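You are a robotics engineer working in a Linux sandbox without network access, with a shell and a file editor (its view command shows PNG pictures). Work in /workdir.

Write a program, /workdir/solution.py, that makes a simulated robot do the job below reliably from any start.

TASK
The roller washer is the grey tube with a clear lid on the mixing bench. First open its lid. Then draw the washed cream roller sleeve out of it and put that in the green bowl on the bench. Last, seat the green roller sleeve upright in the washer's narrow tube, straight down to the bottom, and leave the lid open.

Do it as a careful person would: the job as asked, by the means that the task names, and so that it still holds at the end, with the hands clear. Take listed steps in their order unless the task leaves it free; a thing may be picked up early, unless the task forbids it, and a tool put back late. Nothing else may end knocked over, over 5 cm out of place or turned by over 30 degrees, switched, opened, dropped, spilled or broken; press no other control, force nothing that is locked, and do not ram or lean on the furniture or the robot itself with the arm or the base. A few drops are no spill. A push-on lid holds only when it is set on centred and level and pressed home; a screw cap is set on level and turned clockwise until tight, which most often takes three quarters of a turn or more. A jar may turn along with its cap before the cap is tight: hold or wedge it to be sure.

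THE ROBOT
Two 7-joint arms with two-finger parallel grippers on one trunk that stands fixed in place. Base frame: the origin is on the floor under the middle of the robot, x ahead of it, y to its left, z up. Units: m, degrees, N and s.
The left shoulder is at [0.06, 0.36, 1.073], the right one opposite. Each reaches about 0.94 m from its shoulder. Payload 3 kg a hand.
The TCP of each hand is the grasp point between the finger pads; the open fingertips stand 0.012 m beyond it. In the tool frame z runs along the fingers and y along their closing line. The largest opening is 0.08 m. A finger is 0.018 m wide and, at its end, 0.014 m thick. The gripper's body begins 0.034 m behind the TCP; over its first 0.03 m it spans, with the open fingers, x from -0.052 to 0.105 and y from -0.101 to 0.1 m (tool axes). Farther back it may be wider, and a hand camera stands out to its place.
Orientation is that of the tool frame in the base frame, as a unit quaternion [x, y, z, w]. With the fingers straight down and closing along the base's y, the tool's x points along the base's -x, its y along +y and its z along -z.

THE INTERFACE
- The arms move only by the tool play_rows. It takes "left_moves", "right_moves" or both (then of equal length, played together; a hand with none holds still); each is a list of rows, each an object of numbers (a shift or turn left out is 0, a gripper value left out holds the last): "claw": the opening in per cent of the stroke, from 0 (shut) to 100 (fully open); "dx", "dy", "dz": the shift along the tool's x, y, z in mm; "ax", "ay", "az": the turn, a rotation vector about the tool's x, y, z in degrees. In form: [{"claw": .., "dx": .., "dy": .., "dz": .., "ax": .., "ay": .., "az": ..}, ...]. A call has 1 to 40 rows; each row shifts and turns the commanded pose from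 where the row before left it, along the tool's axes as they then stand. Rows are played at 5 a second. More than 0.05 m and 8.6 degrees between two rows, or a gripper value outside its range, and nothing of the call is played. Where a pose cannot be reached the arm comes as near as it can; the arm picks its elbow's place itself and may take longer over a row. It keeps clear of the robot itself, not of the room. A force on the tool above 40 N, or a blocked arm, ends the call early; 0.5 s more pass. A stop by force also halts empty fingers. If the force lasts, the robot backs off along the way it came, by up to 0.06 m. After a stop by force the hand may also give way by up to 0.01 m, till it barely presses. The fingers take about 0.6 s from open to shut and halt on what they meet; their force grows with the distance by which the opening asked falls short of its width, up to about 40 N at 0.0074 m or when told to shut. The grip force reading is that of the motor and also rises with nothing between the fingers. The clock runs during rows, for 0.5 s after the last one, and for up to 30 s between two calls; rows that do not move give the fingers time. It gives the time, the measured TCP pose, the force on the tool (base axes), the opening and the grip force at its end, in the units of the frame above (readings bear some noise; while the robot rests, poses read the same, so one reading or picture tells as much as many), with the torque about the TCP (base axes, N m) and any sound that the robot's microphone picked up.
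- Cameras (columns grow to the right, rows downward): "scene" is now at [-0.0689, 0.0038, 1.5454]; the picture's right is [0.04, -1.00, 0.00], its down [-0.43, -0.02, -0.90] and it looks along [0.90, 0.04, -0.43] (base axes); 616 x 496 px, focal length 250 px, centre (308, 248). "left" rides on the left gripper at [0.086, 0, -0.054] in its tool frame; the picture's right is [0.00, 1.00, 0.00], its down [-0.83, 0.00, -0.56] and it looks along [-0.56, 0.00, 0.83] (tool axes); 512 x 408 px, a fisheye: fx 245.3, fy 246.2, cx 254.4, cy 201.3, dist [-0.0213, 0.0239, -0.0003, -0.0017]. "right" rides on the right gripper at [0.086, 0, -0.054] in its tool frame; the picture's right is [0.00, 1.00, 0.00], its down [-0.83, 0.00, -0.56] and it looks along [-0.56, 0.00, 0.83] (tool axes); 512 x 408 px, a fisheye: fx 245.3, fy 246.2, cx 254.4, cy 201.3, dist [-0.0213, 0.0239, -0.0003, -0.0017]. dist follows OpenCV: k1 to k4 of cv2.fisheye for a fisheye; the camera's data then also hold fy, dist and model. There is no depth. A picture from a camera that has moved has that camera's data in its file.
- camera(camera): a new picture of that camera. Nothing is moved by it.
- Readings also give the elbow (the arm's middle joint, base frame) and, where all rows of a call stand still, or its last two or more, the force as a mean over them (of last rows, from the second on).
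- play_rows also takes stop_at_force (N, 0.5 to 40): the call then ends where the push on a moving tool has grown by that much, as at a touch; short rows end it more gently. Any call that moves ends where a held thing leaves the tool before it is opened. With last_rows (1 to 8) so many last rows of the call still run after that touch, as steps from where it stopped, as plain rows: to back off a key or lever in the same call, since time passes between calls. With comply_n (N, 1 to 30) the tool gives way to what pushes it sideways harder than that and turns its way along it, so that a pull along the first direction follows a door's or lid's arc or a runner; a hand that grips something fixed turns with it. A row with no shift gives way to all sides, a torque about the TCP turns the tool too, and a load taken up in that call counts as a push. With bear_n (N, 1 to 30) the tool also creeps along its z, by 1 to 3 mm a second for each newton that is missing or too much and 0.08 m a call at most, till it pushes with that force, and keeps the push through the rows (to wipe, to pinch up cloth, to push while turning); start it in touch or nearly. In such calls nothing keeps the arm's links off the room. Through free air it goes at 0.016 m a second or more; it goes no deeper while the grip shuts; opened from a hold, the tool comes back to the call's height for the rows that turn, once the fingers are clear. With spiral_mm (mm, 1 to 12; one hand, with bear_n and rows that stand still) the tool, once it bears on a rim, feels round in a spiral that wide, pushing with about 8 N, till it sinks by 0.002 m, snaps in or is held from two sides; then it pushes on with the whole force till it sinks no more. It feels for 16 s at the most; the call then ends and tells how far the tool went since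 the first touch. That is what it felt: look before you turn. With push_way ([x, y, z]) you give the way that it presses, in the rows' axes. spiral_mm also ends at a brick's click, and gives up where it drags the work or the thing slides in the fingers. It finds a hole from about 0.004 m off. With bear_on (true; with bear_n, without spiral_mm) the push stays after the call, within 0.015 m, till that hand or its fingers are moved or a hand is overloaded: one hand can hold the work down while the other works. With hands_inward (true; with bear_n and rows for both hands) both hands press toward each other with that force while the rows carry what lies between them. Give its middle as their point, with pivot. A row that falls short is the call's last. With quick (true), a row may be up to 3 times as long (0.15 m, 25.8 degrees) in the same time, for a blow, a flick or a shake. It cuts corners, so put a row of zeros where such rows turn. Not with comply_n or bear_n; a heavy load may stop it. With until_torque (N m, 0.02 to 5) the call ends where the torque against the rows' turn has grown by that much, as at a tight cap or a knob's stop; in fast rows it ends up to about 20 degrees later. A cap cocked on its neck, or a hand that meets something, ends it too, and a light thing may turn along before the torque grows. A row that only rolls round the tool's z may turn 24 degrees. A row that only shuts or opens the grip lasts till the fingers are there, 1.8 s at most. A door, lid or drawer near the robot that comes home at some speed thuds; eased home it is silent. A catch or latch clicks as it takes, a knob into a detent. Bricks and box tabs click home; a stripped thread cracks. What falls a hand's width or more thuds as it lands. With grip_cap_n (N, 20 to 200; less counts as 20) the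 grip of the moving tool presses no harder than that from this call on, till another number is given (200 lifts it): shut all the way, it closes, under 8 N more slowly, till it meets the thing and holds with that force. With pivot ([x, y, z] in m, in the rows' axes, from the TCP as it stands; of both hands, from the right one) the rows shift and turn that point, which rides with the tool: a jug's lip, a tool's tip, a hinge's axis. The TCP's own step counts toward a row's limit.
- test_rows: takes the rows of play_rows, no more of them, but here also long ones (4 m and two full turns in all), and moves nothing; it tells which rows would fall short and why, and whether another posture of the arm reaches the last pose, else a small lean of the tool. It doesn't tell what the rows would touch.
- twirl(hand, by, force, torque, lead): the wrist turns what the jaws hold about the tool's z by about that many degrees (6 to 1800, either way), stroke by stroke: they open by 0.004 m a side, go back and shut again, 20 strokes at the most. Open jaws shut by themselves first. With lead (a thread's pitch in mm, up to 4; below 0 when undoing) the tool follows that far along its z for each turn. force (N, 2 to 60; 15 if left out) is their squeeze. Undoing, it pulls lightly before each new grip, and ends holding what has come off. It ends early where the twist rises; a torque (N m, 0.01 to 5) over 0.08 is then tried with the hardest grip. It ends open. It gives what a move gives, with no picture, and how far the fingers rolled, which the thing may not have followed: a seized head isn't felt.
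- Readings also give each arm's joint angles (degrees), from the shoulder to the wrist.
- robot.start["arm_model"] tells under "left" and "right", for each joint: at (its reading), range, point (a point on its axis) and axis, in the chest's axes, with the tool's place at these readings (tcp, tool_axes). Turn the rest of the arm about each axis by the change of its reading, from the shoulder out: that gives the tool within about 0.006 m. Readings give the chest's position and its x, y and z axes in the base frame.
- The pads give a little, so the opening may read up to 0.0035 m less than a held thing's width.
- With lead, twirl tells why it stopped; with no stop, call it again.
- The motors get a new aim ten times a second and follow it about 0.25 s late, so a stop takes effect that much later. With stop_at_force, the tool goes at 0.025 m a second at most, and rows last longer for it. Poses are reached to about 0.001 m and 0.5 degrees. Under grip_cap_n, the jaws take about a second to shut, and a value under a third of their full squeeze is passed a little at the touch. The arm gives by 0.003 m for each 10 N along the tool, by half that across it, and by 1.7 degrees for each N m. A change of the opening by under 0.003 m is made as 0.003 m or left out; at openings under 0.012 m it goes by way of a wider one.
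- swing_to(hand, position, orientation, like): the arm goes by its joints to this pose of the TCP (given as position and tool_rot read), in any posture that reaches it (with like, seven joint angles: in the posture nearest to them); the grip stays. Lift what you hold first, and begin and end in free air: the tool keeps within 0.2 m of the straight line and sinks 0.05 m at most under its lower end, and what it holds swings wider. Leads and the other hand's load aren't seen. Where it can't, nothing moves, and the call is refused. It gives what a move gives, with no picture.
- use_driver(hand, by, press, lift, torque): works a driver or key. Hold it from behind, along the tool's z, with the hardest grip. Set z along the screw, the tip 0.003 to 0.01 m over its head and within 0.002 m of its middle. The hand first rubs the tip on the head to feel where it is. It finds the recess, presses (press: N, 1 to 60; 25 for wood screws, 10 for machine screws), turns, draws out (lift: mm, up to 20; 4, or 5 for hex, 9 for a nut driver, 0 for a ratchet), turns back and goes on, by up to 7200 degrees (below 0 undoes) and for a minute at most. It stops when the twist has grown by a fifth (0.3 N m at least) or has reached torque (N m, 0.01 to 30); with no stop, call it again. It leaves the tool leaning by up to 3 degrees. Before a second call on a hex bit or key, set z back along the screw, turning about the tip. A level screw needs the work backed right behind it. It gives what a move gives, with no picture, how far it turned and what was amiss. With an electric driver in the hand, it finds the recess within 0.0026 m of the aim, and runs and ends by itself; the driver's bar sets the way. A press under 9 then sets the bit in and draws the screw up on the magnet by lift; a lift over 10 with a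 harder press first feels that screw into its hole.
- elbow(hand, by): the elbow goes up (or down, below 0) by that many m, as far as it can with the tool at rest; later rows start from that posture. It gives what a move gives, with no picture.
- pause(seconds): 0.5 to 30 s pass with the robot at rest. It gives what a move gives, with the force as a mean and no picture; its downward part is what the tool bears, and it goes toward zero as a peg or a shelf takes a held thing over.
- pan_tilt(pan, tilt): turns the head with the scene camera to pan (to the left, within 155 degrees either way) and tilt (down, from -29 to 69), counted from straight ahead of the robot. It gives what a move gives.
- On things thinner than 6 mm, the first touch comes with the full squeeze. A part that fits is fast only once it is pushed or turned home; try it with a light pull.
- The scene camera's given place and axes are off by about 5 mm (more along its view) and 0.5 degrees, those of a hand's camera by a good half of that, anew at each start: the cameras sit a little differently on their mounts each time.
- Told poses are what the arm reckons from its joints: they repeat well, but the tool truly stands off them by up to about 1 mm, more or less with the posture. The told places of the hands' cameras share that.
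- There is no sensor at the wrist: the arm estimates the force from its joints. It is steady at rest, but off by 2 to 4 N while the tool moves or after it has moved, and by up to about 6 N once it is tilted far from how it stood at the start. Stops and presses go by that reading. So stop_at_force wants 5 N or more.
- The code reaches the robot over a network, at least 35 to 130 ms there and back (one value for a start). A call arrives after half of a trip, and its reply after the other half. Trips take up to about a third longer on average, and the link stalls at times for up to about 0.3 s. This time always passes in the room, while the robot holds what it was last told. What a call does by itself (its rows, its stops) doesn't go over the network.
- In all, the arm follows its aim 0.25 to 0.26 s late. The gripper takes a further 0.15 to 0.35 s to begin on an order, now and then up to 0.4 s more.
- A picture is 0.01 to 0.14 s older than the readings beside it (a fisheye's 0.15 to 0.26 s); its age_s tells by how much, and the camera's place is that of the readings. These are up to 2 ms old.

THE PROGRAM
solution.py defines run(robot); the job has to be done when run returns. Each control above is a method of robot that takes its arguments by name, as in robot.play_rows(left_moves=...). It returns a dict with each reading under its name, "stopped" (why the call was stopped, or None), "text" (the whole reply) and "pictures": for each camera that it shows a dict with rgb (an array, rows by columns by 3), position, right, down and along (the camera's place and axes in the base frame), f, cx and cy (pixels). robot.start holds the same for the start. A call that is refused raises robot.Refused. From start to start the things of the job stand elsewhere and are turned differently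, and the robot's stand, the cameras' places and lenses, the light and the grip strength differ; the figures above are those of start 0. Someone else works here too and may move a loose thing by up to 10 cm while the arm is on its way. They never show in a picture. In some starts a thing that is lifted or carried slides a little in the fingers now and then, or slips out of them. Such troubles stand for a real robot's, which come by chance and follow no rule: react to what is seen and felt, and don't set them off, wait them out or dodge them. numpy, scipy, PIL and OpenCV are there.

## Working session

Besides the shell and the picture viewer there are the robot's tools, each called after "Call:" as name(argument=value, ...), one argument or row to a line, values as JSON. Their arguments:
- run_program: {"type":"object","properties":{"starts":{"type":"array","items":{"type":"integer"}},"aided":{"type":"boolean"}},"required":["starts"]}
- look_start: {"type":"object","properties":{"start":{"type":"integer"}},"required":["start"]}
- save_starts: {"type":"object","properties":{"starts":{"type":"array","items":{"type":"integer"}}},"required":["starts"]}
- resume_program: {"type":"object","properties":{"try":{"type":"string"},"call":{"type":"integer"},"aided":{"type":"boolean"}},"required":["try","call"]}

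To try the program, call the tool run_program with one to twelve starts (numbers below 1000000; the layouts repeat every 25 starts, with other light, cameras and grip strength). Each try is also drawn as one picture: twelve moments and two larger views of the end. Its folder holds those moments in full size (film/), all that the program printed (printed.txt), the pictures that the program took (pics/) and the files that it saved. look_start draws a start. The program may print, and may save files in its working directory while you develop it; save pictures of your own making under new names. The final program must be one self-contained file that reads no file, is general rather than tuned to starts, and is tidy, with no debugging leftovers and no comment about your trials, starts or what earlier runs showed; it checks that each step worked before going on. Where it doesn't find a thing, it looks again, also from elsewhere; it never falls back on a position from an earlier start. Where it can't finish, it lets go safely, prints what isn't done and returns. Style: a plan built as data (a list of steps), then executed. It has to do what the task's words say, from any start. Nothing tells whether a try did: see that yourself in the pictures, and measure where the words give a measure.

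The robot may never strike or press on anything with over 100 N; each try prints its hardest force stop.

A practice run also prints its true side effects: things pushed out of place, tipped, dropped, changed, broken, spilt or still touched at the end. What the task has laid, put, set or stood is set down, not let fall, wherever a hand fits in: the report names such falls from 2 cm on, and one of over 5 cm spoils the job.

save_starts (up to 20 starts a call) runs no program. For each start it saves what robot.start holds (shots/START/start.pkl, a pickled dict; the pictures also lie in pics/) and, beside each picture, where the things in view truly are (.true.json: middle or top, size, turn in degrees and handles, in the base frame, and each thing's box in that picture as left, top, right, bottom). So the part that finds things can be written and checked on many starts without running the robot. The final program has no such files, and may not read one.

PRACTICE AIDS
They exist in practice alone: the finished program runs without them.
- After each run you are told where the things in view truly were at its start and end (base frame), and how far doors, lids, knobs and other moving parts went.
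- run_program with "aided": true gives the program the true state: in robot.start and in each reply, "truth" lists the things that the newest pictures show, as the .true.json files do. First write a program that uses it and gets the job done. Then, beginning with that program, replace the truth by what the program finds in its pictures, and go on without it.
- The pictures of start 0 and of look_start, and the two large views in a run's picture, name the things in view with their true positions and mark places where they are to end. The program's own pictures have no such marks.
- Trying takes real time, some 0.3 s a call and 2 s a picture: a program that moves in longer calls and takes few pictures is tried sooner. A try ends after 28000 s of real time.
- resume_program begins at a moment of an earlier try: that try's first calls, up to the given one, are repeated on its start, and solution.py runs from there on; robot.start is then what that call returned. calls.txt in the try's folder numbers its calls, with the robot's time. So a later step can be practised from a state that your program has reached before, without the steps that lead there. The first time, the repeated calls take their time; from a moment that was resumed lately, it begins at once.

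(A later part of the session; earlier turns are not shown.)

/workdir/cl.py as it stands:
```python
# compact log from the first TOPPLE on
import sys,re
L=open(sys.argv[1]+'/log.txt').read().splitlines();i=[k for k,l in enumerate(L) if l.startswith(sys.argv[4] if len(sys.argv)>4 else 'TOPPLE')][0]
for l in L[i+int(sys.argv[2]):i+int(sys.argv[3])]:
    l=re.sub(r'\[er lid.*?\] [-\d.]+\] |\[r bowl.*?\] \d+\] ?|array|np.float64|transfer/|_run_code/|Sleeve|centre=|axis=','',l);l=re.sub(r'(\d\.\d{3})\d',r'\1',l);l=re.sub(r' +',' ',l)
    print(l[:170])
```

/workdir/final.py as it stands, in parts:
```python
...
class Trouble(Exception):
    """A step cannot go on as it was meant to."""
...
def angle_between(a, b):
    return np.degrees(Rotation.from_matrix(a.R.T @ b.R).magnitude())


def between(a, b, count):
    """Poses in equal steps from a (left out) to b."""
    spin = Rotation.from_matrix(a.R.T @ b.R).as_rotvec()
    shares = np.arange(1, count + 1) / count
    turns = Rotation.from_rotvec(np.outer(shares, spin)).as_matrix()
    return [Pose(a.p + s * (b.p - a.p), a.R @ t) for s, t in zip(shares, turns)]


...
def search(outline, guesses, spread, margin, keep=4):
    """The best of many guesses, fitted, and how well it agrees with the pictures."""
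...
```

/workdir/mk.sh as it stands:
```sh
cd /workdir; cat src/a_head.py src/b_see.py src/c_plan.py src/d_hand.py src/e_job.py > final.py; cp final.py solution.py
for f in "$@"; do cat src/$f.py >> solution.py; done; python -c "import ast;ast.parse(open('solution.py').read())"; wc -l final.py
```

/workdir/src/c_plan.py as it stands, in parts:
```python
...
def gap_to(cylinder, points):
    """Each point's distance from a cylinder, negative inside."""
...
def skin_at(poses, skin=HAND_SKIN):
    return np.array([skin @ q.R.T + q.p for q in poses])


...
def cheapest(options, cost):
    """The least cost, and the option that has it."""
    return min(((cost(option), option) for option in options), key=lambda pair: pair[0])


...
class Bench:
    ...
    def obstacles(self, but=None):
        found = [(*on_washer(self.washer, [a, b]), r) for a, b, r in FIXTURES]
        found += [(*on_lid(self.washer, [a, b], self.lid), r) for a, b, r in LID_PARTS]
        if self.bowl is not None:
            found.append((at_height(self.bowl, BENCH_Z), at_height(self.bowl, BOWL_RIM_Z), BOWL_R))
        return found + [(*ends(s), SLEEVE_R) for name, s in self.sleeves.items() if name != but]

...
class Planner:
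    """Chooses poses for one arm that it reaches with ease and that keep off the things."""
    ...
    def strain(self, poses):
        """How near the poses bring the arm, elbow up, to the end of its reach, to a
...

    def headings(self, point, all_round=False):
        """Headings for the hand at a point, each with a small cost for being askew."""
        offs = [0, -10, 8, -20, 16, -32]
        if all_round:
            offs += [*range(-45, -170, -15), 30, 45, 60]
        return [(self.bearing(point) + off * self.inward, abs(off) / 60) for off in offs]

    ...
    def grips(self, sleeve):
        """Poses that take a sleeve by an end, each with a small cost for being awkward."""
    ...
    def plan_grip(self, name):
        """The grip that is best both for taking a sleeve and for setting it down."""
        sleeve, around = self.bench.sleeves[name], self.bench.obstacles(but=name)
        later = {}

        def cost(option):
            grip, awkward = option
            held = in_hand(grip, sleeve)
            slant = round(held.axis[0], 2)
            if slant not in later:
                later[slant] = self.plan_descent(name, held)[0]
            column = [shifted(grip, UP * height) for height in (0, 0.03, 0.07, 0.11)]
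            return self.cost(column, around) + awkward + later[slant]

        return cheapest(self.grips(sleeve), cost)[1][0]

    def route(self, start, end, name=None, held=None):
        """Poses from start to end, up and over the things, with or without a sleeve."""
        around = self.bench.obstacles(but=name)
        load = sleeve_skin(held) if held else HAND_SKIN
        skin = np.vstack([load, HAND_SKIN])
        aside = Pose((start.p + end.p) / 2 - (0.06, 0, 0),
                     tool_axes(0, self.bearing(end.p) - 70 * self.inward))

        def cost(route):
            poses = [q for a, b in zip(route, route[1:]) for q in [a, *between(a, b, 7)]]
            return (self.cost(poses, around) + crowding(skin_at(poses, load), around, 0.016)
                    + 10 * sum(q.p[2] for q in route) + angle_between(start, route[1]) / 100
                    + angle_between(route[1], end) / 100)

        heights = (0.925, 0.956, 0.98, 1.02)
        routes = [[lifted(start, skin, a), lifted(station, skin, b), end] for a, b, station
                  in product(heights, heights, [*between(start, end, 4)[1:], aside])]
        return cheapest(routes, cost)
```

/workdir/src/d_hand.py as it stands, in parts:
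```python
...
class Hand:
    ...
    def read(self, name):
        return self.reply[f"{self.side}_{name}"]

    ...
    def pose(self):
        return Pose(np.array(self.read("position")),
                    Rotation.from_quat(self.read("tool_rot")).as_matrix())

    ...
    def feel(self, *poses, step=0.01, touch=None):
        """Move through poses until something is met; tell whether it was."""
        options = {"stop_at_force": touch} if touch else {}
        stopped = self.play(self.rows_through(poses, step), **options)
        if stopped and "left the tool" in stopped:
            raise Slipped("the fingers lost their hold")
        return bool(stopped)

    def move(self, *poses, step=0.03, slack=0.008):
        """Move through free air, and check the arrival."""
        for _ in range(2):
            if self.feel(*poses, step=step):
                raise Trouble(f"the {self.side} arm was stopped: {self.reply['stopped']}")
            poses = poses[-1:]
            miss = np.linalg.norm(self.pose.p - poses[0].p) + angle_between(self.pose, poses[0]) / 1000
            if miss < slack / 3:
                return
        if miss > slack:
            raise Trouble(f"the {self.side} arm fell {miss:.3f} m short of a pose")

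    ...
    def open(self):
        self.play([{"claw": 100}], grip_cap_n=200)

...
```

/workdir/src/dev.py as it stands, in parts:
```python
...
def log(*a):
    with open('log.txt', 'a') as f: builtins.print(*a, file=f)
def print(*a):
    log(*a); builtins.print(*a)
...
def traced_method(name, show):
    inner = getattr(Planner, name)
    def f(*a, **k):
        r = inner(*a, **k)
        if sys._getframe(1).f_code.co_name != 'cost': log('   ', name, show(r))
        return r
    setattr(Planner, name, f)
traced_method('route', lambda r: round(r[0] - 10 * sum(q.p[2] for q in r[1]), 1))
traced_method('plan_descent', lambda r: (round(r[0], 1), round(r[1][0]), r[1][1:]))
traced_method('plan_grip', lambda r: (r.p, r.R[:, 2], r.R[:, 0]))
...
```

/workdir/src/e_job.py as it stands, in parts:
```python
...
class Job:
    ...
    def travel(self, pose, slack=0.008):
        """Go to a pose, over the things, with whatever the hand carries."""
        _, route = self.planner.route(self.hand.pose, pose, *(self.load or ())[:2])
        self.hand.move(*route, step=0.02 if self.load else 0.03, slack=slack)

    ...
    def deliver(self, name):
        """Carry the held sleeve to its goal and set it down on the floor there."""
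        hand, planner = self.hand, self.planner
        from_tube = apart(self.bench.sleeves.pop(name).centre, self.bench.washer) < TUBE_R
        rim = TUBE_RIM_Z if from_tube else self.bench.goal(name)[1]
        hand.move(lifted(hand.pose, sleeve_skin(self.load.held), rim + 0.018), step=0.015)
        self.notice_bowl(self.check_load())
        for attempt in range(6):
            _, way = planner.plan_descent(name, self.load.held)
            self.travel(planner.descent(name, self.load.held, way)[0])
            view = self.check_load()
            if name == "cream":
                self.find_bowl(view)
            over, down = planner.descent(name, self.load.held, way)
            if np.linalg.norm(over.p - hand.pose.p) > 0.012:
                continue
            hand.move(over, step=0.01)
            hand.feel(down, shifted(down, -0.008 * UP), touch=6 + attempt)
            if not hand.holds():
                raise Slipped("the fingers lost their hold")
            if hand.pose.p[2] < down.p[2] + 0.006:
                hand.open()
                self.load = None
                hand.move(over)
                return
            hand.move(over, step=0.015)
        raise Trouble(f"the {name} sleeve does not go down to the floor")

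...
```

```bash
cd /workdir && ls runs/016_start10/film runs/016_start10/*.pkl | tail -22 | tr '\n' ' '; python cl.py runs/016_start8 6 100 | grep -v "search\|Trouble" | cut -c1-150 | head -34
```

```text
runs/016_start10/d10_right.pkl runs/016_start10/d11_right.pkl runs/016_start10/d12_right.pkl runs/016_start10/d13_right.pkl runs/016_start10/d14_right.pkl runs/016_start10/d15_right.pkl runs/016_start10/d16_right.pkl runs/016_start10/d17_right.pkl  runs/016_start10/film: 00_0s.png 01_5s.png 02_21s.png 03_34s.png 04_45s.png 05_63s.png 06_81s.png 07_101s.png 08_118s.png 09_132s.png 10_158s.png 11_172s.png #66 let_go/rest 0 t 111.3 [0.664, 0.089, 1.050] F [-1.6, -0.3, -1.0] w 0.080 0.0 J [40, 18, -9, 104, -44, 58, -130] 
#67 pic d17 transfer [sleeve [0.728, 0.33, 0.884] 0] [sleeve [0.654, 0.054, 0.847] 90]
 see_sleeve None
 route 0.3
#68 find_sleeve/views/travel/move 7 t 117.3 [0.739, 0.140, 1.140] F [0.0, -2.8, -0.4] w 0.080 0.0 J [23, 11, -6, 108, -18, 22, -153] 
#69 pic d18 find_sleeve/views [sleeve [0.728, 0.33, 0.884] 0] [sleeve [0.654, 0.054, 0.847] 90]
 see_sleeve None
 route 0.2
#70 find_sleeve/views/travel/move 6 t 122.1 [0.619, 0.141, 1.139] F [1.3, -0.7, 1.3] w 0.080 0.1 J [23, -3, -1, 118, -6, 45, -164] 
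#71 pic d19 find_sleeve/views [sleeve [0.728, 0.33, 0.884] 0] [sleeve [0.654, 0.054, 0.847] 90]
 see_sleeve (([0.657 , 0.059 , 0.856]), ([0.218, 0.975, 0.025]))
 plan_grip (([0.647, 0.015, 0.858]), ([ 0.140, 0.627, -0.766 ]), ([0.167, 0.747, 0.642]))
 route 0.9
#72 take/travel/move 17 t 130.6 [0.646, 0.016, 0.918] F [-1.5, -1.0, 0.6] w 0.080 0.1 J [44, 45, -6, 77, -31, 81, -52] 
#73 pic d20 take [sleeve [0.728, 0.33, 0.884] 0] [sleeve [0.654, 0.054, 0.847] 90]
 see_sleeve (([0.655, 0.055, 0.846]), ([-0.206, -0.978, 0.021]))
#74 take/move 1 t 134.2 [0.645, 0.011, 0.909] F [-1.4, 0.9, 0.8] w 0.080 0.2 J [44, 46, -6, 76, -31, 80, -52] 
#75 take 7 stop=8 t 137.2 [0.646, 0.011, 0.849] F [-1.5, -1.5, 2.2] w 0.080 0.1 J [44, 51, -6, 76, -32, 76, -49] 
#76 pic d21 take [sleeve [0.728, 0.33, 0.884] 0] [sleeve [0.654, 0.054, 0.847] 90]
 see_sleeve (([0.654, 0.054, 0.846]), ([0.231, 0.968, 0.093]))
#77 take/shut 1 t 142.1 [0.646, 0.011, 0.849] F [-1.3, -1.2, 2.2] w 0.053 31.6 J [44, 51, -6, 76, -32, 76, -49] 
#78 deliver/deliver/move 10 t 144.7 [0.645, 0.012, 0.985] F [-1.1, -0.9, 1.0] w 0.053 32.0 J [44, 40, -5, 74, -32, 86, -55] 
#79 pic d22 ransfer/deliver/deliver/check_load [sleeve [0.728, 0.33, 0.884] 0] [sleeve [0.655, 0.055, 0.983] 90]
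 see_held [ 2.8 0. -5.5]
 plan_descent ((12.9), 133, ((0, 0), (0, 0)))
 route 1.1
#80 ansfer/deliver/deliver/travel/move 29 t 152.7 [0.774, 0.147, 1.057] F [0.3, -4.5, 0.0] w 0.053 31.1 J [-2, 24, 21, 102, 74, 19, -97] 
#81 pic d23 ransfer/deliver/deliver/check_load [sleeve [0.728, 0.33, 0.884] 0] [sleeve [0.779, 0.141, 1.015] 6]
 see_held None
#82 deliver/deliver/move 1 t 154.5 [0.775, 0.147, 1.056] F [-0.4, -3.2, 1.1] w 0.053 31.8 J [-2, 24, 21, 102, 73, 20, -96] 
#83 deliver/deliver 11 stop=6 t 159.2 [0.774, 0.145, 0.961] F [1.5, -1.9, 1.8] w 0.053 31.6 J [-4, 34, 25, 100, 87, 15, -116] stopped in row 11 (left 
#84 deliver/deliver/open 1 t 160.4 [0.774, 0.146, 0.961] F [1.2, -2.8, 1.4] w 0.080 0.2 J [-5, 34, 25, 100, 88, 16, -116] 
#85 deliver/deliver/move 4 t 161.9 [0.773, 0.146, 1.056] F [0.3, -3.5, 0.3] w 0.080 0.0 J [-2, 24, 22, 103, 73, 19, -97] 
#86 pic d24 transfer [sleeve [0.728, 0.33, 0.884] 0] [sleeve [0.781, 0.132, 0.916] 0]
```

```bash
cd /workdir && python - <<'E'
s=open('src/c_plan.py').read()
s=s.replace('''    def headings(self, point''','''    def check(self, poses, but=None):
        """Refuse poses that would take the hand into something."""
        points = skin_at(poses)
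        if any(gap_to(thing, points).min() < 0 for thing in self.bench.obstacles(but)):
            raise Trouble("there is no room for the hand")

    def headings(self, point''')
s=s.replace('''        return cheapest(self.grips(sleeve), cost)[1][0]
''','''        _, (grip, _) = cheapest(self.grips(sleeve), cost)
        self.check([grip], but=name)
        return grip
''')
s=s.replace('''        def cost(route):
            poses = [q for a, b in zip(route, route[1:]) for q in [a, *between(a, b, 7)]]
            return (''','''        def along(route):
            return [q for a, b in zip(route, route[1:]) for q in [a, *between(a, b, 7)]]

        def cost(route):
            poses = along(route)
            return (''')
s=s.replace('''        return cheapest(routes, cost)
''','''        _, route = cheapest(routes, cost)
        self.check(along(route), but=name)
        return route
''')
open('src/c_plan.py','w').write(s)
s=open('src/e_job.py').read()
s=s.replace("        _, route = self.planner.route(","        route = self.planner.route(")
s=s.replace('''            hand.move(over, step=0.01)
''','''            planner.check([down], but=name)
            hand.move(over, step=0.01)
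''')
open('src/e_job.py','w').write(s)
s=open('src/d_hand.py').read()
s=s.replace('''            if self.feel(*poses, step=step):
                raise Trouble(f"the {self.side} arm was stopped: {self.reply['stopped']}")
            poses = poses[-1:]
            miss = np.linalg.norm(self.pose.p - poses[0].p) + angle_between(self.pose, poses[0]) / 1000
''','''            if self.feel(*poses, step=step) or np.linalg.norm(self.read("ft_force")) > 18:
                raise Trouble(f"the {self.side} arm met something")
            poses, now = poses[-1:], self.pose
            miss = np.linalg.norm(now.p - poses[0].p) + angle_between(now, poses[0]) / 1000
''')
s=s.replace('''            raise Trouble(f"the {self.side} arm was stopped: {self.reply['stopped']}")
''','''            raise Trouble(f"the {self.side} arm met something")
''')
open('src/d_hand.py','w').write(s)
s=open('src/dev.py').read()
s=s.replace('''traced_method('route', lambda r: round(r[0] - 10 * sum(q.p[2] for q in r[1]), 1))
''','''_check = Planner.check
def check(self, poses, but=None):
    log('    room', round(1000 * min(gap_to(c, skin_at(poses)).min() for c in self.bench.obstacles(but))), 'strain', round(self.strain(poses), 1)); _check(self, poses, but)
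Planner.check = check
''')
open('src/dev.py','w').write(s)
s=open('summ.py').read()
s=s.replace('''        m=re.match(r'\\s+route (.*)',l)
        if m and float(m[1])>2.5: out.append('route'+m[1])
''','''        m=re.match(r'\\s+room (.*) strain (.*)',l)
        if m and (float(m[1])<12 or float(m[2])>4): out.append('room'+m[1]+'/'+m[2])
''')
open('summ.py','w').write(s)
E
sh mk.sh dev; grep -h " F \[" runs/013*/log.txt | python -c "
import sys,re,ast,numpy as np
r=[(round(np.linalg.norm(ast.literal_eval(re.search(r' F (\[.*?\])',l)[1])),1),l.split()[1]) for l in sys.stdin];print(sorted(r)[-8:])"
```

```text
1086 final.py
[(np.float64(6.9), 'open_lid/pull_lid'), (np.float64(7.0), 'open_lid/pull_lid'), (np.float64(7.3), 'open_lid/pull_lid'), (np.float64(7.5), 'open_lid/pull_lid'), (np.float64(8.8), 'open_lid/pull_lid'), (np.float64(9.3), 'open_lid/pull_lid'), (np.float64(9.6), 'open_lid/pull_lid'), (np.float64(11.7), 'open_lid/pull_lid')]
```

Call:
run_program(
  starts=[100,102,103,105,109,111,112,114,115,116,117,119],
)

```text
start 100: the program ran to its end; ended at 131 s after 72 calls; force stops 0; side effects: none; picture: runs/017_start100/film.png
truly, at the start (base frame, m): roller washer lid middle [0.774, -0.21, 0.977], turned to -0.0 degrees (shut 0.0, open 120.0); used roller sleeve middle [0.78, -0.21, 0.916], turned 90.0 degrees; plaster bowl middle [0.802, -0.002, 0.863], turned -97.0 degrees; used roller sleeve middle [0.635, -0.332, 0.88], turned 53.0 degrees; water doser amount dial middle [0.832, 0.265, 1.205], turned to 0.0 degrees (shut 0.0, open 180.0); water doser stopcock middle [0.882, 0.03, 1.171], turned to -0.0 degrees (shut 0.0, open 90.0)
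truly, at the end (base frame, m): roller washer lid middle [0.896, -0.21, 0.975], turned to 116.7 degrees (shut 0.0, open 120.0); used roller sleeve middle [0.801, -0.001, 0.884], turned 114.0 degrees; plaster bowl middle [0.802, -0.002, 0.863], turned -97.0 degrees; used roller sleeve middle [0.778, -0.209, 0.916], turned 84.0 degrees; roller washer tube top [0.78, -0.21, 0.856], turned -90.0 degrees; water doser amount dial middle [0.832, 0.265, 1.205], turned to 0.0 degrees (shut 0.0, open 180.0)
truly, parts that move: roller washer lid turns from 0 (shut) to 120 (open) degrees: -0 at the start, -0 to 116.7 on the way, 116.7 at the end; water doser amount dial turns from 0 (shut) to 180 (open) degrees: 0 at the start, 0 to 0 on the way, 0 at the end; water doser stopcock turns from 0 (shut) to 90 (open) degrees: -0 at the start, -0 to -0 on the way, -0 at the end; roller washer water valve turns from 0 (shut) to 90 (open) degrees: -0 at the start, -0 to -0 on the way, -0 at the end; roller washer flow wheel turns from 0 (shut) to 360 (open) degrees: 0 at the start, 0 to 0 on the way, 0 at the end
Done: the cream sleeve is in the bowl, the green one in the tube, the lid open.

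start 102: the program ran to its end; ended at 131 s after 73 calls; force stops 0; side effects: none; picture: runs/017_start102/film.png
truly, at the start (base frame, m): roller washer lid middle [0.773, -0.16, 0.977], turned to -0.0 degrees (shut 0.0, open 120.0); used roller sleeve middle [0.78, -0.16, 0.916], turned 90.0 degrees; plaster bowl middle [0.683, 0.031, 0.863], turned -10.0 degrees; used roller sleeve middle [0.645, -0.262, 0.88], turned -80.0 degrees; water doser stopcock middle [0.882, 0.08, 1.171], turned to -0.0 degrees (shut 0.0, open 90.0); water doser amount dial middle [0.832, 0.315, 1.205], turned to 0.0 degrees (shut 0.0, open 180.0)
truly, at the end (base frame, m): roller washer lid middle [0.897, -0.16, 0.973], turned to 117.8 degrees (shut 0.0, open 120.0); used roller sleeve middle [0.684, 0.029, 0.884], turned 129.0 degrees; plaster bowl middle [0.683, 0.031, 0.863], turned -10.0 degrees; used roller sleeve middle [0.78, -0.161, 0.916], turned -66.0 degrees; roller washer tube top [0.78, -0.16, 0.856], turned -90.0 degrees; water doser amount dial middle [0.832, 0.315, 1.205], turned to 0.0 degrees (shut 0.0, open 180.0)
truly, parts that move: roller washer lid turns from 0 (shut) to 120 (open) degrees: -0 at the start, -0 to 117.8 on the way, 117.8 at the end; water doser stopcock turns from 0 (shut) to 90 (open) degrees: -0 at the start, -0 to -0 on the way, -0 at the end; water doser amount dial turns from 0 (shut) to 180 (open) degrees: 0 at the start, 0 to 0 on the way, 0 at the end; roller washer water valve turns from 0 (shut) to 90 (open) degrees: -0 at the start, -0 to -0 on the way, -0 at the end; water doser start button slides from 0 (shut) to 4 (open) mm: -0 at the start, -0 to -0 on the way, -0 at the end; roller washer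 flow wheel turns from 0 (shut) to 360 (open) degrees: 0 at the start, 0 to 0 on the way, 0 at the end
Done: the cream sleeve is in the bowl, the green one in the tube, the lid open.

start 103: the program ran to its end; ended at 132 s after 72 calls; force stops 0; side effects: none; picture: runs/017_start103/film.png
truly, at the start (base frame, m): roller washer lid middle [0.774, -0.21, 0.977], turned to -0.0 degrees (shut 0.0, open 120.0); used roller sleeve middle [0.78, -0.21, 0.916], turned 90.0 degrees; plaster bowl middle [0.694, -0.019, 0.863], turned -72.0 degrees; used roller sleeve middle [0.634, -0.331, 0.88], turned -56.0 degrees; water doser stopcock middle [0.882, 0.03, 1.171], turned to -0.0 degrees (shut 0.0, open 90.0); water doser amount dial middle [0.832, 0.265, 1.205], turned to 0.0 degrees (shut 0.0, open 180.0)
truly, at the end (base frame, m): roller washer lid middle [0.896, -0.21, 0.975], turned to 115.9 degrees (shut 0.0, open 120.0); used roller sleeve middle [0.693, -0.02, 0.884], turned 84.0 degrees; plaster bowl middle [0.694, -0.019, 0.863], turned -72.0 degrees; used roller sleeve middle [0.779, -0.209, 0.916], turned -36.0 degrees; roller washer tube top [0.78, -0.21, 0.856], turned -90.0 degrees; water doser amount dial middle [0.832, 0.265, 1.205], turned to 0.0 degrees (shut 0.0, open 180.0)
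truly, parts that move: roller washer lid turns from 0 (shut) to 120 (open) degrees: -0 at the start, -0 to 115.9 on the way, 115.9 at the end; water doser stopcock turns from 0 (shut) to 90 (open) degrees: -0 at the start, -0 to -0 on the way, -0 at the end; water doser amount dial turns from 0 (shut) to 180 (open) degrees: 0 at the start, 0 to 0 on the way, 0 at the end; roller washer water valve turns from 0 (shut) to 90 (open) degrees: -0 at the start, -0 to -0 on the way, -0 at the end; water doser start button slides from 0 (shut) to 4 (open) mm: -0 at the start, -0 to -0 on the way, -0 at the end; roller washer flow wheel turns from 0 (shut) to 360 (open) degrees: 0 at the start, 0 to 0 on the way, 0 at the end
Done: the cream sleeve is in the bowl, the green one in the tube, the lid open.

start 105: the program ran to its end; ended at 143 s after 84 calls; force stops 0; side effects: none; picture: runs/017_start105/film.png
truly, at the start (base frame, m): roller washer lid middle [0.773, -0.16, 0.977], turned to -0.0 degrees (shut 0.0, open 120.0); used roller sleeve middle [0.78, -0.16, 0.916], turned 90.0 degrees; plaster bowl middle [0.68, 0.019, 0.863], turned 16.0 degrees; used roller sleeve middle [0.61, -0.218, 0.88], turned -48.0 degrees; water doser stopcock middle [0.882, 0.08, 1.171], turned to -0.0 degrees (shut 0.0, open 90.0); water doser amount dial middle [0.832, 0.315, 1.205], turned to 0.0 degrees (shut 0.0, open 180.0)
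truly, at the end (base frame, m): roller washer lid middle [0.897, -0.16, 0.972], turned to 118.6 degrees (shut 0.0, open 120.0); used roller sleeve middle [0.679, 0.019, 0.884], turned 65.0 degrees; plaster bowl middle [0.68, 0.019, 0.863], turned 16.0 degrees; used roller sleeve middle [0.777, -0.16, 0.916], turned -38.0 degrees; roller washer tube top [0.78, -0.16, 0.856], turned -90.0 degrees; water doser amount dial middle [0.832, 0.315, 1.205], turned to 0.0 degrees (shut 0.0, open 180.0)
truly, parts that move: roller washer lid turns from 0 (shut) to 120 (open) degrees: -0 at the start, -0 to 118.6 on the way, 118.6 at the end; water doser stopcock turns from 0 (shut) to 90 (open) degrees: -0 at the start, -0 to -0 on the way, -0 at the end; water doser amount dial turns from 0 (shut) to 180 (open) degrees: 0 at the start, 0 to 0 on the way, 0 at the end; roller washer water valve turns from 0 (shut) to 90 (open) degrees: -0 at the start, -0 to -0 on the way, -0 at the end; water doser start button slides from 0 (shut) to 4 (open) mm: -0 at the start, -0 to -0 on the way, -0 at the end; roller washer flow wheel turns from 0 (shut) to 360 (open) degrees: 0 at the start, 0 to 0 on the way, 0 at the end
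Trouble while trying to put the cream sleeve in the bowl: the fingers lost their hold.
Done: the cream sleeve is in the bowl, the green one in the tube, the lid open.

start 109: the program ran to its end; ended at 130 s after 73 calls; force stops 0; side effects: none; picture: runs/017_start109/film.png
truly, at the start (base frame, m): roller washer lid middle [0.774, -0.21, 0.977], turned to -0.0 degrees (shut 0.0, open 120.0); used roller sleeve middle [0.78, -0.21, 0.916], turned 90.0 degrees; plaster bowl middle [0.717, -0.015, 0.863], turned 15.0 degrees; used roller sleeve middle [0.618, -0.167, 0.88], turned 60.0 degrees; water doser start button middle [0.836, 0.095, 1.22], slid to -0.0 (shut 0.0, open 0.004); water doser stopcock middle [0.882, 0.03, 1.171], turned to -0.0 degrees (shut 0.0, open 90.0); water doser amount dial middle [0.832, 0.265, 1.205], turned to 0.0 degrees (shut 0.0, open 180.0); roller washer water valve middle [0.743, -0.125, 0.917], turned to -0.0 degrees (shut 0.0, open 90.0)
truly, at the end (base frame, m): roller washer lid middle [0.896, -0.21, 0.974], turned to 117.0 degrees (shut 0.0, open 120.0); used roller sleeve middle [0.717, -0.015, 0.884], turned 124.0 degrees; plaster bowl middle [0.717, -0.015, 0.863], turned 15.0 degrees; used roller sleeve middle [0.78, -0.208, 0.916], turned 74.0 degrees; roller washer tube top [0.78, -0.21, 0.856], turned -90.0 degrees; water doser amount dial middle [0.832, 0.265, 1.205], turned to 0.0 degrees (shut 0.0, open 180.0)
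truly, parts that move: roller washer lid turns from 0 (shut) to 120 (open) degrees: -0 at the start, -0 to 117 on the way, 117 at the end; water doser start button slides from 0 (shut) to 4 (open) mm: -0 at the start, -0 to -0 on the way, -0 at the end; water doser stopcock turns from 0 (shut) to 90 (open) degrees: -0 at the start, -0 to -0 on the way, -0 at the end; water doser amount dial turns from 0 (shut) to 180 (open) degrees: 0 at the start, 0 to 0 on the way, 0 at the end; roller washer water valve turns from 0 (shut) to 90 (open) degrees: -0 at the start, -0 to -0 on the way, -0 at the end; roller washer flow wheel turns from 0 (shut) to 360 (open) degrees: 0 at the start, 0 to 0 on the way, 0 at the end
Done: the cream sleeve is in the bowl, the green one in the tube, the lid open.

start 111: the program ran to its end; ended at 129 s after 74 calls; force stops 0; side effects: none; picture: runs/017_start111/film.png
truly, at the start (base frame, m): roller washer lid middle [0.773, -0.16, 0.977], turned to -0.0 degrees (shut 0.0, open 120.0); used roller sleeve middle [0.78, -0.16, 0.916], turned 90.0 degrees; plaster bowl middle [0.718, 0.03, 0.863], turned 90.0 degrees; used roller sleeve middle [0.694, -0.321, 0.88], turned 88.0 degrees; water doser start button middle [0.836, 0.145, 1.22], slid to -0.0 (shut 0.0, open 0.004); water doser stopcock middle [0.882, 0.08, 1.171], turned to -0.0 degrees (shut 0.0, open 90.0); water doser amount dial middle [0.832, 0.315, 1.205], turned to 0.0 degrees (shut 0.0, open 180.0); roller washer water valve middle [0.743, -0.075, 0.917], turned to -0.0 degrees (shut 0.0, open 90.0)
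truly, at the end (base frame, m): roller washer lid middle [0.896, -0.16, 0.975], turned to 116.5 degrees (shut 0.0, open 120.0); used roller sleeve middle [0.718, 0.029, 0.884], turned 134.0 degrees; plaster bowl middle [0.718, 0.03, 0.863], turned 90.0 degrees; used roller sleeve middle [0.777, -0.158, 0.916], turned 100.0 degrees; roller washer tube top [0.78, -0.16, 0.856], turned -90.0 degrees; water doser amount dial middle [0.832, 0.315, 1.205], turned to 0.0 degrees (shut 0.0, open 180.0)
truly, parts that move: roller washer lid turns from 0 (shut) to 120 (open) degrees: -0 at the start, -0 to 116.5 on the way, 116.5 at the end; water doser start button slides from 0 (shut) to 4 (open) mm: -0 at the start, -0 to -0 on the way, -0 at the end; water doser stopcock turns from 0 (shut) to 90 (open) degrees: -0 at the start, -0 to -0 on the way, -0 at the end; water doser amount dial turns from 0 (shut) to 180 (open) degrees: 0 at the start, 0 to 0 on the way, 0 at the end; roller washer water valve turns from 0 (shut) to 90 (open) degrees: -0 at the start, -0 to -0 on the way, -0 at the end; roller washer flow wheel turns from 0 (shut) to 360 (open) degrees: 0 at the start, 0 to 0 on the way, 0 at the end
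Done: the cream sleeve is in the bowl, the green one in the tube, the lid open.

start 112: the program ran to its end; ended at 130 s after 73 calls; force stops 0; side effects: none; picture: runs/017_start112/film.png
truly, at the start (base frame, m): roller washer lid middle [0.774, -0.16, 0.977], turned to -0.0 degrees (shut 0.0, open 120.0); used roller sleeve middle [0.791, -0.156, 0.916], turned -3.0 degrees; plaster bowl middle [0.723, 0.048, 0.863], turned 89.0 degrees; used roller sleeve middle [0.615, -0.117, 0.88], turned -22.0 degrees; water doser start button middle [0.836, 0.145, 1.22], slid to -0.0 (shut 0.0, open 0.004); water doser stopcock middle [0.882, 0.08, 1.171], turned to -0.0 degrees (shut 0.0, open 90.0); water doser amount dial middle [0.832, 0.315, 1.205], turned to 0.0 degrees (shut 0.0, open 180.0); roller washer water valve middle [0.743, -0.075, 0.917], turned to -0.0 degrees (shut 0.0, open 90.0); roller washer flow wheel middle [0.73, -0.16, 0.89], turned to 0.0 degrees (shut 0.0, open 360.0)
truly, at the end (base frame, m): roller washer lid middle [0.897, -0.16, 0.974], turned to 117.5 degrees (shut 0.0, open 120.0); used roller sleeve middle [0.724, 0.048, 0.884], turned 33.0 degrees; plaster bowl middle [0.723, 0.048, 0.863], turned 89.0 degrees; used roller sleeve middle [0.779, -0.159, 0.916], turned -18.0 degrees; roller washer tube top [0.78, -0.16, 0.856], turned -90.0 degrees; water doser amount dial middle [0.832, 0.315, 1.205], turned to 0.0 degrees (shut 0.0, open 180.0)
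truly, parts that move: roller washer lid turns from 0 (shut) to 120 (open) degrees: -0 at the start, -0 to 117.5 on the way, 117.5 at the end; water doser start button slides from 0 (shut) to 4 (open) mm: -0 at the start, -0 to -0 on the way, -0 at the end; water doser stopcock turns from 0 (shut) to 90 (open) degrees: -0 at the start, -0 to -0 on the way, -0 at the end; water doser amount dial turns from 0 (shut) to 180 (open) degrees: 0 at the start, 0 to 0 on the way, 0 at the end; roller washer water valve turns from 0 (shut) to 90 (open) degrees: -0 at the start, -0 to -0 on the way, -0 at the end; roller washer flow wheel turns from 0 (shut) to 360 (open) degrees: 0 at the start, 0 to 0 on the way, 0 at the end
Done: the cream sleeve is in the bowl, the green one in the tube, the lid open.

start 114: the program ran to its end; ended at 129 s after 73 calls; force stops 0; side effects: none; picture: runs/017_start114/film.png
truly, at the start (base frame, m): roller washer lid middle [0.774, -0.16, 0.977], turned to -0.0 degrees (shut 0.0, open 120.0); used roller sleeve middle [0.78, -0.16, 0.916], turned 90.0 degrees; plaster bowl middle [0.705, 0.03, 0.863], turned 90.0 degrees; used roller sleeve middle [0.636, -0.268, 0.88], turned 63.0 degrees; water doser start button middle [0.836, 0.145, 1.22], slid to -0.0 (shut 0.0, open 0.004); water doser amount dial middle [0.832, 0.315, 1.205], turned to 0.0 degrees (shut 0.0, open 180.0); water doser stopcock middle [0.882, 0.08, 1.171], turned to -0.0 degrees (shut 0.0, open 90.0)
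truly, at the end (base frame, m): roller washer lid middle [0.895, -0.16, 0.976], turned to 115.7 degrees (shut 0.0, open 120.0); used roller sleeve middle [0.702, 0.03, 0.884], turned 134.0 degrees; plaster bowl middle [0.705, 0.03, 0.863], turned 90.0 degrees; used roller sleeve middle [0.778, -0.16, 0.916], turned 91.0 degrees; roller washer tube top [0.78, -0.16, 0.856], turned -90.0 degrees; water doser amount dial middle [0.832, 0.315, 1.205], turned to 0.0 degrees (shut 0.0, open 180.0)
truly, parts that move: roller washer lid turns from 0 (shut) to 120 (open) degrees: -0 at the start, -0 to 115.7 on the way, 115.7 at the end; water doser start button slides from 0 (shut) to 4 (open) mm: -0 at the start, -0 to -0 on the way, -0 at the end; water doser amount dial turns from 0 (shut) to 180 (open) degrees: 0 at the start, 0 to 0 on the way, 0 at the end; water doser stopcock turns from 0 (shut) to 90 (open) degrees: -0 at the start, -0 to -0 on the way, -0 at the end; roller washer water valve turns from 0 (shut) to 90 (open) degrees: -0 at the start, -0 to -0 on the way, -0 at the end; roller washer flow wheel turns from 0 (shut) to 360 (open) degrees: 0 at the start, 0 to 0 on the way, 0 at the end
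Done: the cream sleeve is in the bowl, the green one in the tube, the lid open.

start 115: the program ran to its end; ended at 125 s after 72 calls; force stops 0; side effects: none; picture: runs/017_start115/film.png
truly, at the start (base frame, m): roller washer lid middle [0.774, -0.21, 0.977], turned to -0.0 degrees (shut 0.0, open 120.0); used roller sleeve middle [0.776, -0.201, 0.916], turned 21.0 degrees; plaster bowl middle [0.632, -0.014, 0.863], turned 92.0 degrees; used roller sleeve middle [0.646, -0.298, 0.88], turned 144.0 degrees; water doser start button middle [0.836, 0.095, 1.22], slid to -0.0 (shut 0.0, open 0.004); water doser amount dial middle [0.832, 0.265, 1.205], turned to 0.0 degrees (shut 0.0, open 180.0); water doser stopcock middle [0.882, 0.03, 1.171], turned to -0.0 degrees (shut 0.0, open 90.0)
truly, at the end (base frame, m): roller washer lid middle [0.897, -0.21, 0.974], turned to 117.4 degrees (shut 0.0, open 120.0); used roller sleeve middle [0.632, -0.014, 0.884], turned 50.0 degrees; plaster bowl middle [0.632, -0.014, 0.863], turned 92.0 degrees; used roller sleeve middle [0.778, -0.21, 0.916], turned 162.0 degrees; roller washer tube top [0.78, -0.21, 0.856], turned -90.0 degrees; water doser amount dial middle [0.832, 0.265, 1.205], turned to 0.0 degrees (shut 0.0, open 180.0)
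truly, parts that move: roller washer lid turns from 0 (shut) to 120 (open) degrees: -0 at the start, -0 to 117.4 on the way, 117.4 at the end; water doser start button slides from 0 (shut) to 4 (open) mm: -0 at the start, -0 to -0 on the way, -0 at the end; water doser amount dial turns from 0 (shut) to 180 (open) degrees: 0 at the start, 0 to 0 on the way, 0 at the end; water doser stopcock turns from 0 (shut) to 90 (open) degrees: -0 at the start, -0 to -0 on the way, -0 at the end; roller washer water valve turns from 0 (shut) to 90 (open) degrees: -0 at the start, -0 to -0 on the way, -0 at the end; roller washer flow wheel turns from 0 (shut) to 360 (open) degrees: 0 at the start, 0 to 0 on the way, 0 at the end
Done: the cream sleeve is in the bowl, the green one in the tube, the lid open.

start 116: the program ran to its end; ended at 132 s after 73 calls; force stops 0; side effects: none; picture: runs/017_start116/film.png
truly, at the start (base frame, m): roller washer lid middle [0.824, -0.01, 0.977], turned to -0.0 degrees (shut 0.0, open 120.0); used roller sleeve middle [0.842, -0.005, 0.916], turned 109.0 degrees; plaster bowl middle [0.721, 0.15, 0.863], turned -84.0 degrees; used roller sleeve middle [0.66, 0.012, 0.88], turned -64.0 degrees; water doser start button middle [0.886, 0.295, 1.22], slid to -0.0 (shut 0.0, open 0.004); water doser stopcock middle [0.932, 0.23, 1.171], turned to -0.0 degrees (shut 0.0, open 90.0); roller washer water valve middle [0.793, 0.075, 0.917], turned to -0.0 degrees (shut 0.0, open 90.0)
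truly, at the end (base frame, m): roller washer lid middle [0.946, -0.01, 0.974], turned to 116.7 degrees (shut 0.0, open 120.0); used roller sleeve middle [0.721, 0.151, 0.884], turned 101.0 degrees; plaster bowl middle [0.721, 0.15, 0.863], turned -84.0 degrees; used roller sleeve middle [0.828, -0.009, 0.916], turned -39.0 degrees; roller washer tube top [0.83, -0.01, 0.856], turned -90.0 degrees
truly, parts that move: roller washer lid turns from 0 (shut) to 120 (open) degrees: -0 at the start, -0 to 116.7 on the way, 116.7 at the end; water doser start button slides from 0 (shut) to 4 (open) mm: -0 at the start, -0 to -0 on the way, -0 at the end; water doser stopcock turns from 0 (shut) to 90 (open) degrees: -0 at the start, -0 to -0 on the way, -0 at the end; roller washer water valve turns from 0 (shut) to 90 (open) degrees: -0 at the start, -0 to -0 on the way, -0 at the end; roller washer flow wheel turns from 0 (shut) to 360 (open) degrees: 0 at the start, 0 to 0 on the way, 0 at the end; water doser amount dial turns from 0 (shut) to 180 (open) degrees: 0 at the start, 0 to 0 on the way, 0 at the end
Done: the cream sleeve is in the bowl, the green one in the tube, the lid open.

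start 117: the program ran to its end; ended at 134 s after 73 calls; force stops 0; side effects: none; picture: runs/017_start117/film.png
truly, at the start (base frame, m): roller washer lid middle [0.774, -0.21, 0.977], turned to -0.0 degrees (shut 0.0, open 120.0); used roller sleeve middle [0.78, -0.21, 0.916], turned 90.0 degrees; plaster bowl middle [0.737, 0.001, 0.863], turned 90.0 degrees; used roller sleeve middle [0.614, -0.102, 0.88], turned 115.0 degrees; water doser start button middle [0.836, 0.095, 1.22], slid to -0.0 (shut 0.0, open 0.004); water doser amount dial middle [0.832, 0.265, 1.205], turned to 0.0 degrees (shut 0.0, open 180.0); water doser stopcock middle [0.882, 0.03, 1.171], turned to -0.0 degrees (shut 0.0, open 90.0)
truly, at the end (base frame, m): roller washer lid middle [0.897, -0.21, 0.973], turned to 117.7 degrees (shut 0.0, open 120.0); used roller sleeve middle [0.739, 0.001, 0.884], turned 116.0 degrees; plaster bowl middle [0.737, 0.001, 0.863], turned 90.0 degrees; used roller sleeve middle [0.778, -0.211, 0.916], turned 123.0 degrees; roller washer tube top [0.78, -0.21, 0.856], turned -90.0 degrees; water doser amount dial middle [0.832, 0.265, 1.205], turned to 0.0 degrees (shut 0.0, open 180.0)
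truly, parts that move: roller washer lid turns from 0 (shut) to 120 (open) degrees: -0 at the start, -0 to 117.7 on the way, 117.7 at the end; water doser start button slides from 0 (shut) to 4 (open) mm: -0 at the start, -0 to -0 on the way, -0 at the end; water doser amount dial turns from 0 (shut) to 180 (open) degrees: 0 at the start, 0 to 0 on the way, 0 at the end; water doser stopcock turns from 0 (shut) to 90 (open) degrees: -0 at the start, -0 to -0 on the way, -0 at the end; roller washer water valve turns from 0 (shut) to 90 (open) degrees: -0 at the start, -0 to -0 on the way, -0 at the end; roller washer flow wheel turns from 0 (shut) to 360 (open) degrees: 0 at the start, 0 to 0 on the way, 0 at the end
Done: the cream sleeve is in the bowl, the green one in the tube, the lid open.

start 119: the program ran to its end; ended at 125 s after 72 calls; force stops 0; side effects: none; picture: runs/017_start119/film.png
truly, at the start (base frame, m): roller washer lid middle [0.773, -0.21, 0.977], turned to -0.0 degrees (shut 0.0, open 120.0); used roller sleeve middle [0.78, -0.21, 0.916], turned 90.0 degrees; plaster bowl middle [0.661, -0.012, 0.863], turned -6.0 degrees; used roller sleeve middle [0.608, -0.147, 0.88], turned 9.0 degrees; water doser start button middle [0.836, 0.095, 1.22], slid to -0.0 (shut 0.0, open 0.004); water doser amount dial middle [0.832, 0.265, 1.205], turned to 0.0 degrees (shut 0.0, open 180.0); water doser stopcock middle [0.882, 0.03, 1.171], turned to -0.0 degrees (shut 0.0, open 90.0); roller washer water valve middle [0.743, -0.125, 0.917], turned to -0.0 degrees (shut 0.0, open 90.0)
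truly, at the end (base frame, m): roller washer lid middle [0.896, -0.21, 0.974], turned to 116.9 degrees (shut 0.0, open 120.0); used roller sleeve middle [0.661, -0.013, 0.884], turned 118.0 degrees; plaster bowl middle [0.661, -0.012, 0.863], turned -6.0 degrees; used roller sleeve middle [0.778, -0.209, 0.916], turned 12.0 degrees; roller washer tube top [0.78, -0.21, 0.856], turned -90.0 degrees; water doser amount dial middle [0.832, 0.265, 1.205], turned to 0.0 degrees (shut 0.0, open 180.0)
truly, parts that move: roller washer lid turns from 0 (shut) to 120 (open) degrees: -0 at the start, -0 to 116.9 on the way, 116.9 at the end; water doser start button slides from 0 (shut) to 4 (open) mm: -0 at the start, -0 to -0 on the way, -0 at the end; water doser amount dial turns from 0 (shut) to 180 (open) degrees: 0 at the start, 0 to 0 on the way, 0 at the end; water doser stopcock turns from 0 (shut) to 90 (open) degrees: -0 at the start, -0 to -0 on the way, -0 at the end; roller washer water valve turns from 0 (shut) to 90 (open) degrees: -0 at the start, -0 to -0 on the way, -0 at the end; roller washer flow wheel turns from 0 (shut) to 360 (open) degrees: 0 at the start, 0 to 0 on the way, 0 at the end
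Done: the cream sleeve is in the bowl, the green one in the tube, the lid open.
```

```bash
cd /workdir && ls && cat mk.sh && python summ.py runs/017* 2>&1 | tail -40
```

```text
P.py
cl.py
col.py
dmp.py
e1.py
e2.py
e3.py
final.py
kin.py
lib.py
mk.sh
mont.py
mounts.pkl
old
ov1.py
p1.py
p2.py
p3.py
p4.py
p5.py
p6.py
p7.py
p8.py
p9.py
pics
q1.py
q2.py
q3.py
q4.py
q5.py
q6.py
q7.py
q8.py
runs
shots
show.py
solution.py
src
start0
summ.py
t1.py
t2.py
t3.py
t4.py
tile.py
v
vis.py
cd /workdir; cat src/a_head.py src/b_see.py src/c_plan.py src/d_hand.py src/e_job.py > final.py; cp final.py solution.py
for f in "$@"; do cat src/$f.py >> solution.py; done; python -c "import ast;ast.parse(open('solution.py').read())"; wc -l final.py
017_start100 pics 20 F 6 J4 70 133 J5 -34 J6 19 J7 -170
017_start102 pics 20 F 9 J4 65 129 J5 -20 J6 20 J7 -188 slid[-7.2  0.  22.4]
017_start103 pics 20 F 6 J4 72 134 J5 -32 J6 18 J7 -169
017_start105 pics 23 F 7 J4 66 133 J5 -26 J6 20 J7 -184 STOP #44nsfer/deliver/move in row 4 (right hand): the held thing left the tool; the co m sleeve in the bowl: the fingers lost their hold.
017_start109 pics 20 F 9 J4 71 129 J5 -37 J6 19 J7 -182 sl0.61
017_start111 pics 20 F 10 J4 68 128 J5 -21 J6 17 J7 -186
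017_start112 pics 20 F 7 J4 65 128 J5 -29 J6 19 J7 -175 sl0.59
017_start114 pics 20 F 9 J4 66 132 J5 -28 J6 18 J7 -186
017_start115 pics 20 F 6 J4 72 129 J5 -34 J6 19 J7 -172
017_start116 pics 20 F 7 J4 49 129 J5 -36 J6 18 J7 -176
017_start117 pics 20 F 4 J4 71 128 J5 -31 J6 19 J7 -174 sl0.61
017_start119 pics 20 F 7 J4 71 130 J5 -34 J6 19 J7 -174 sl0.59
```

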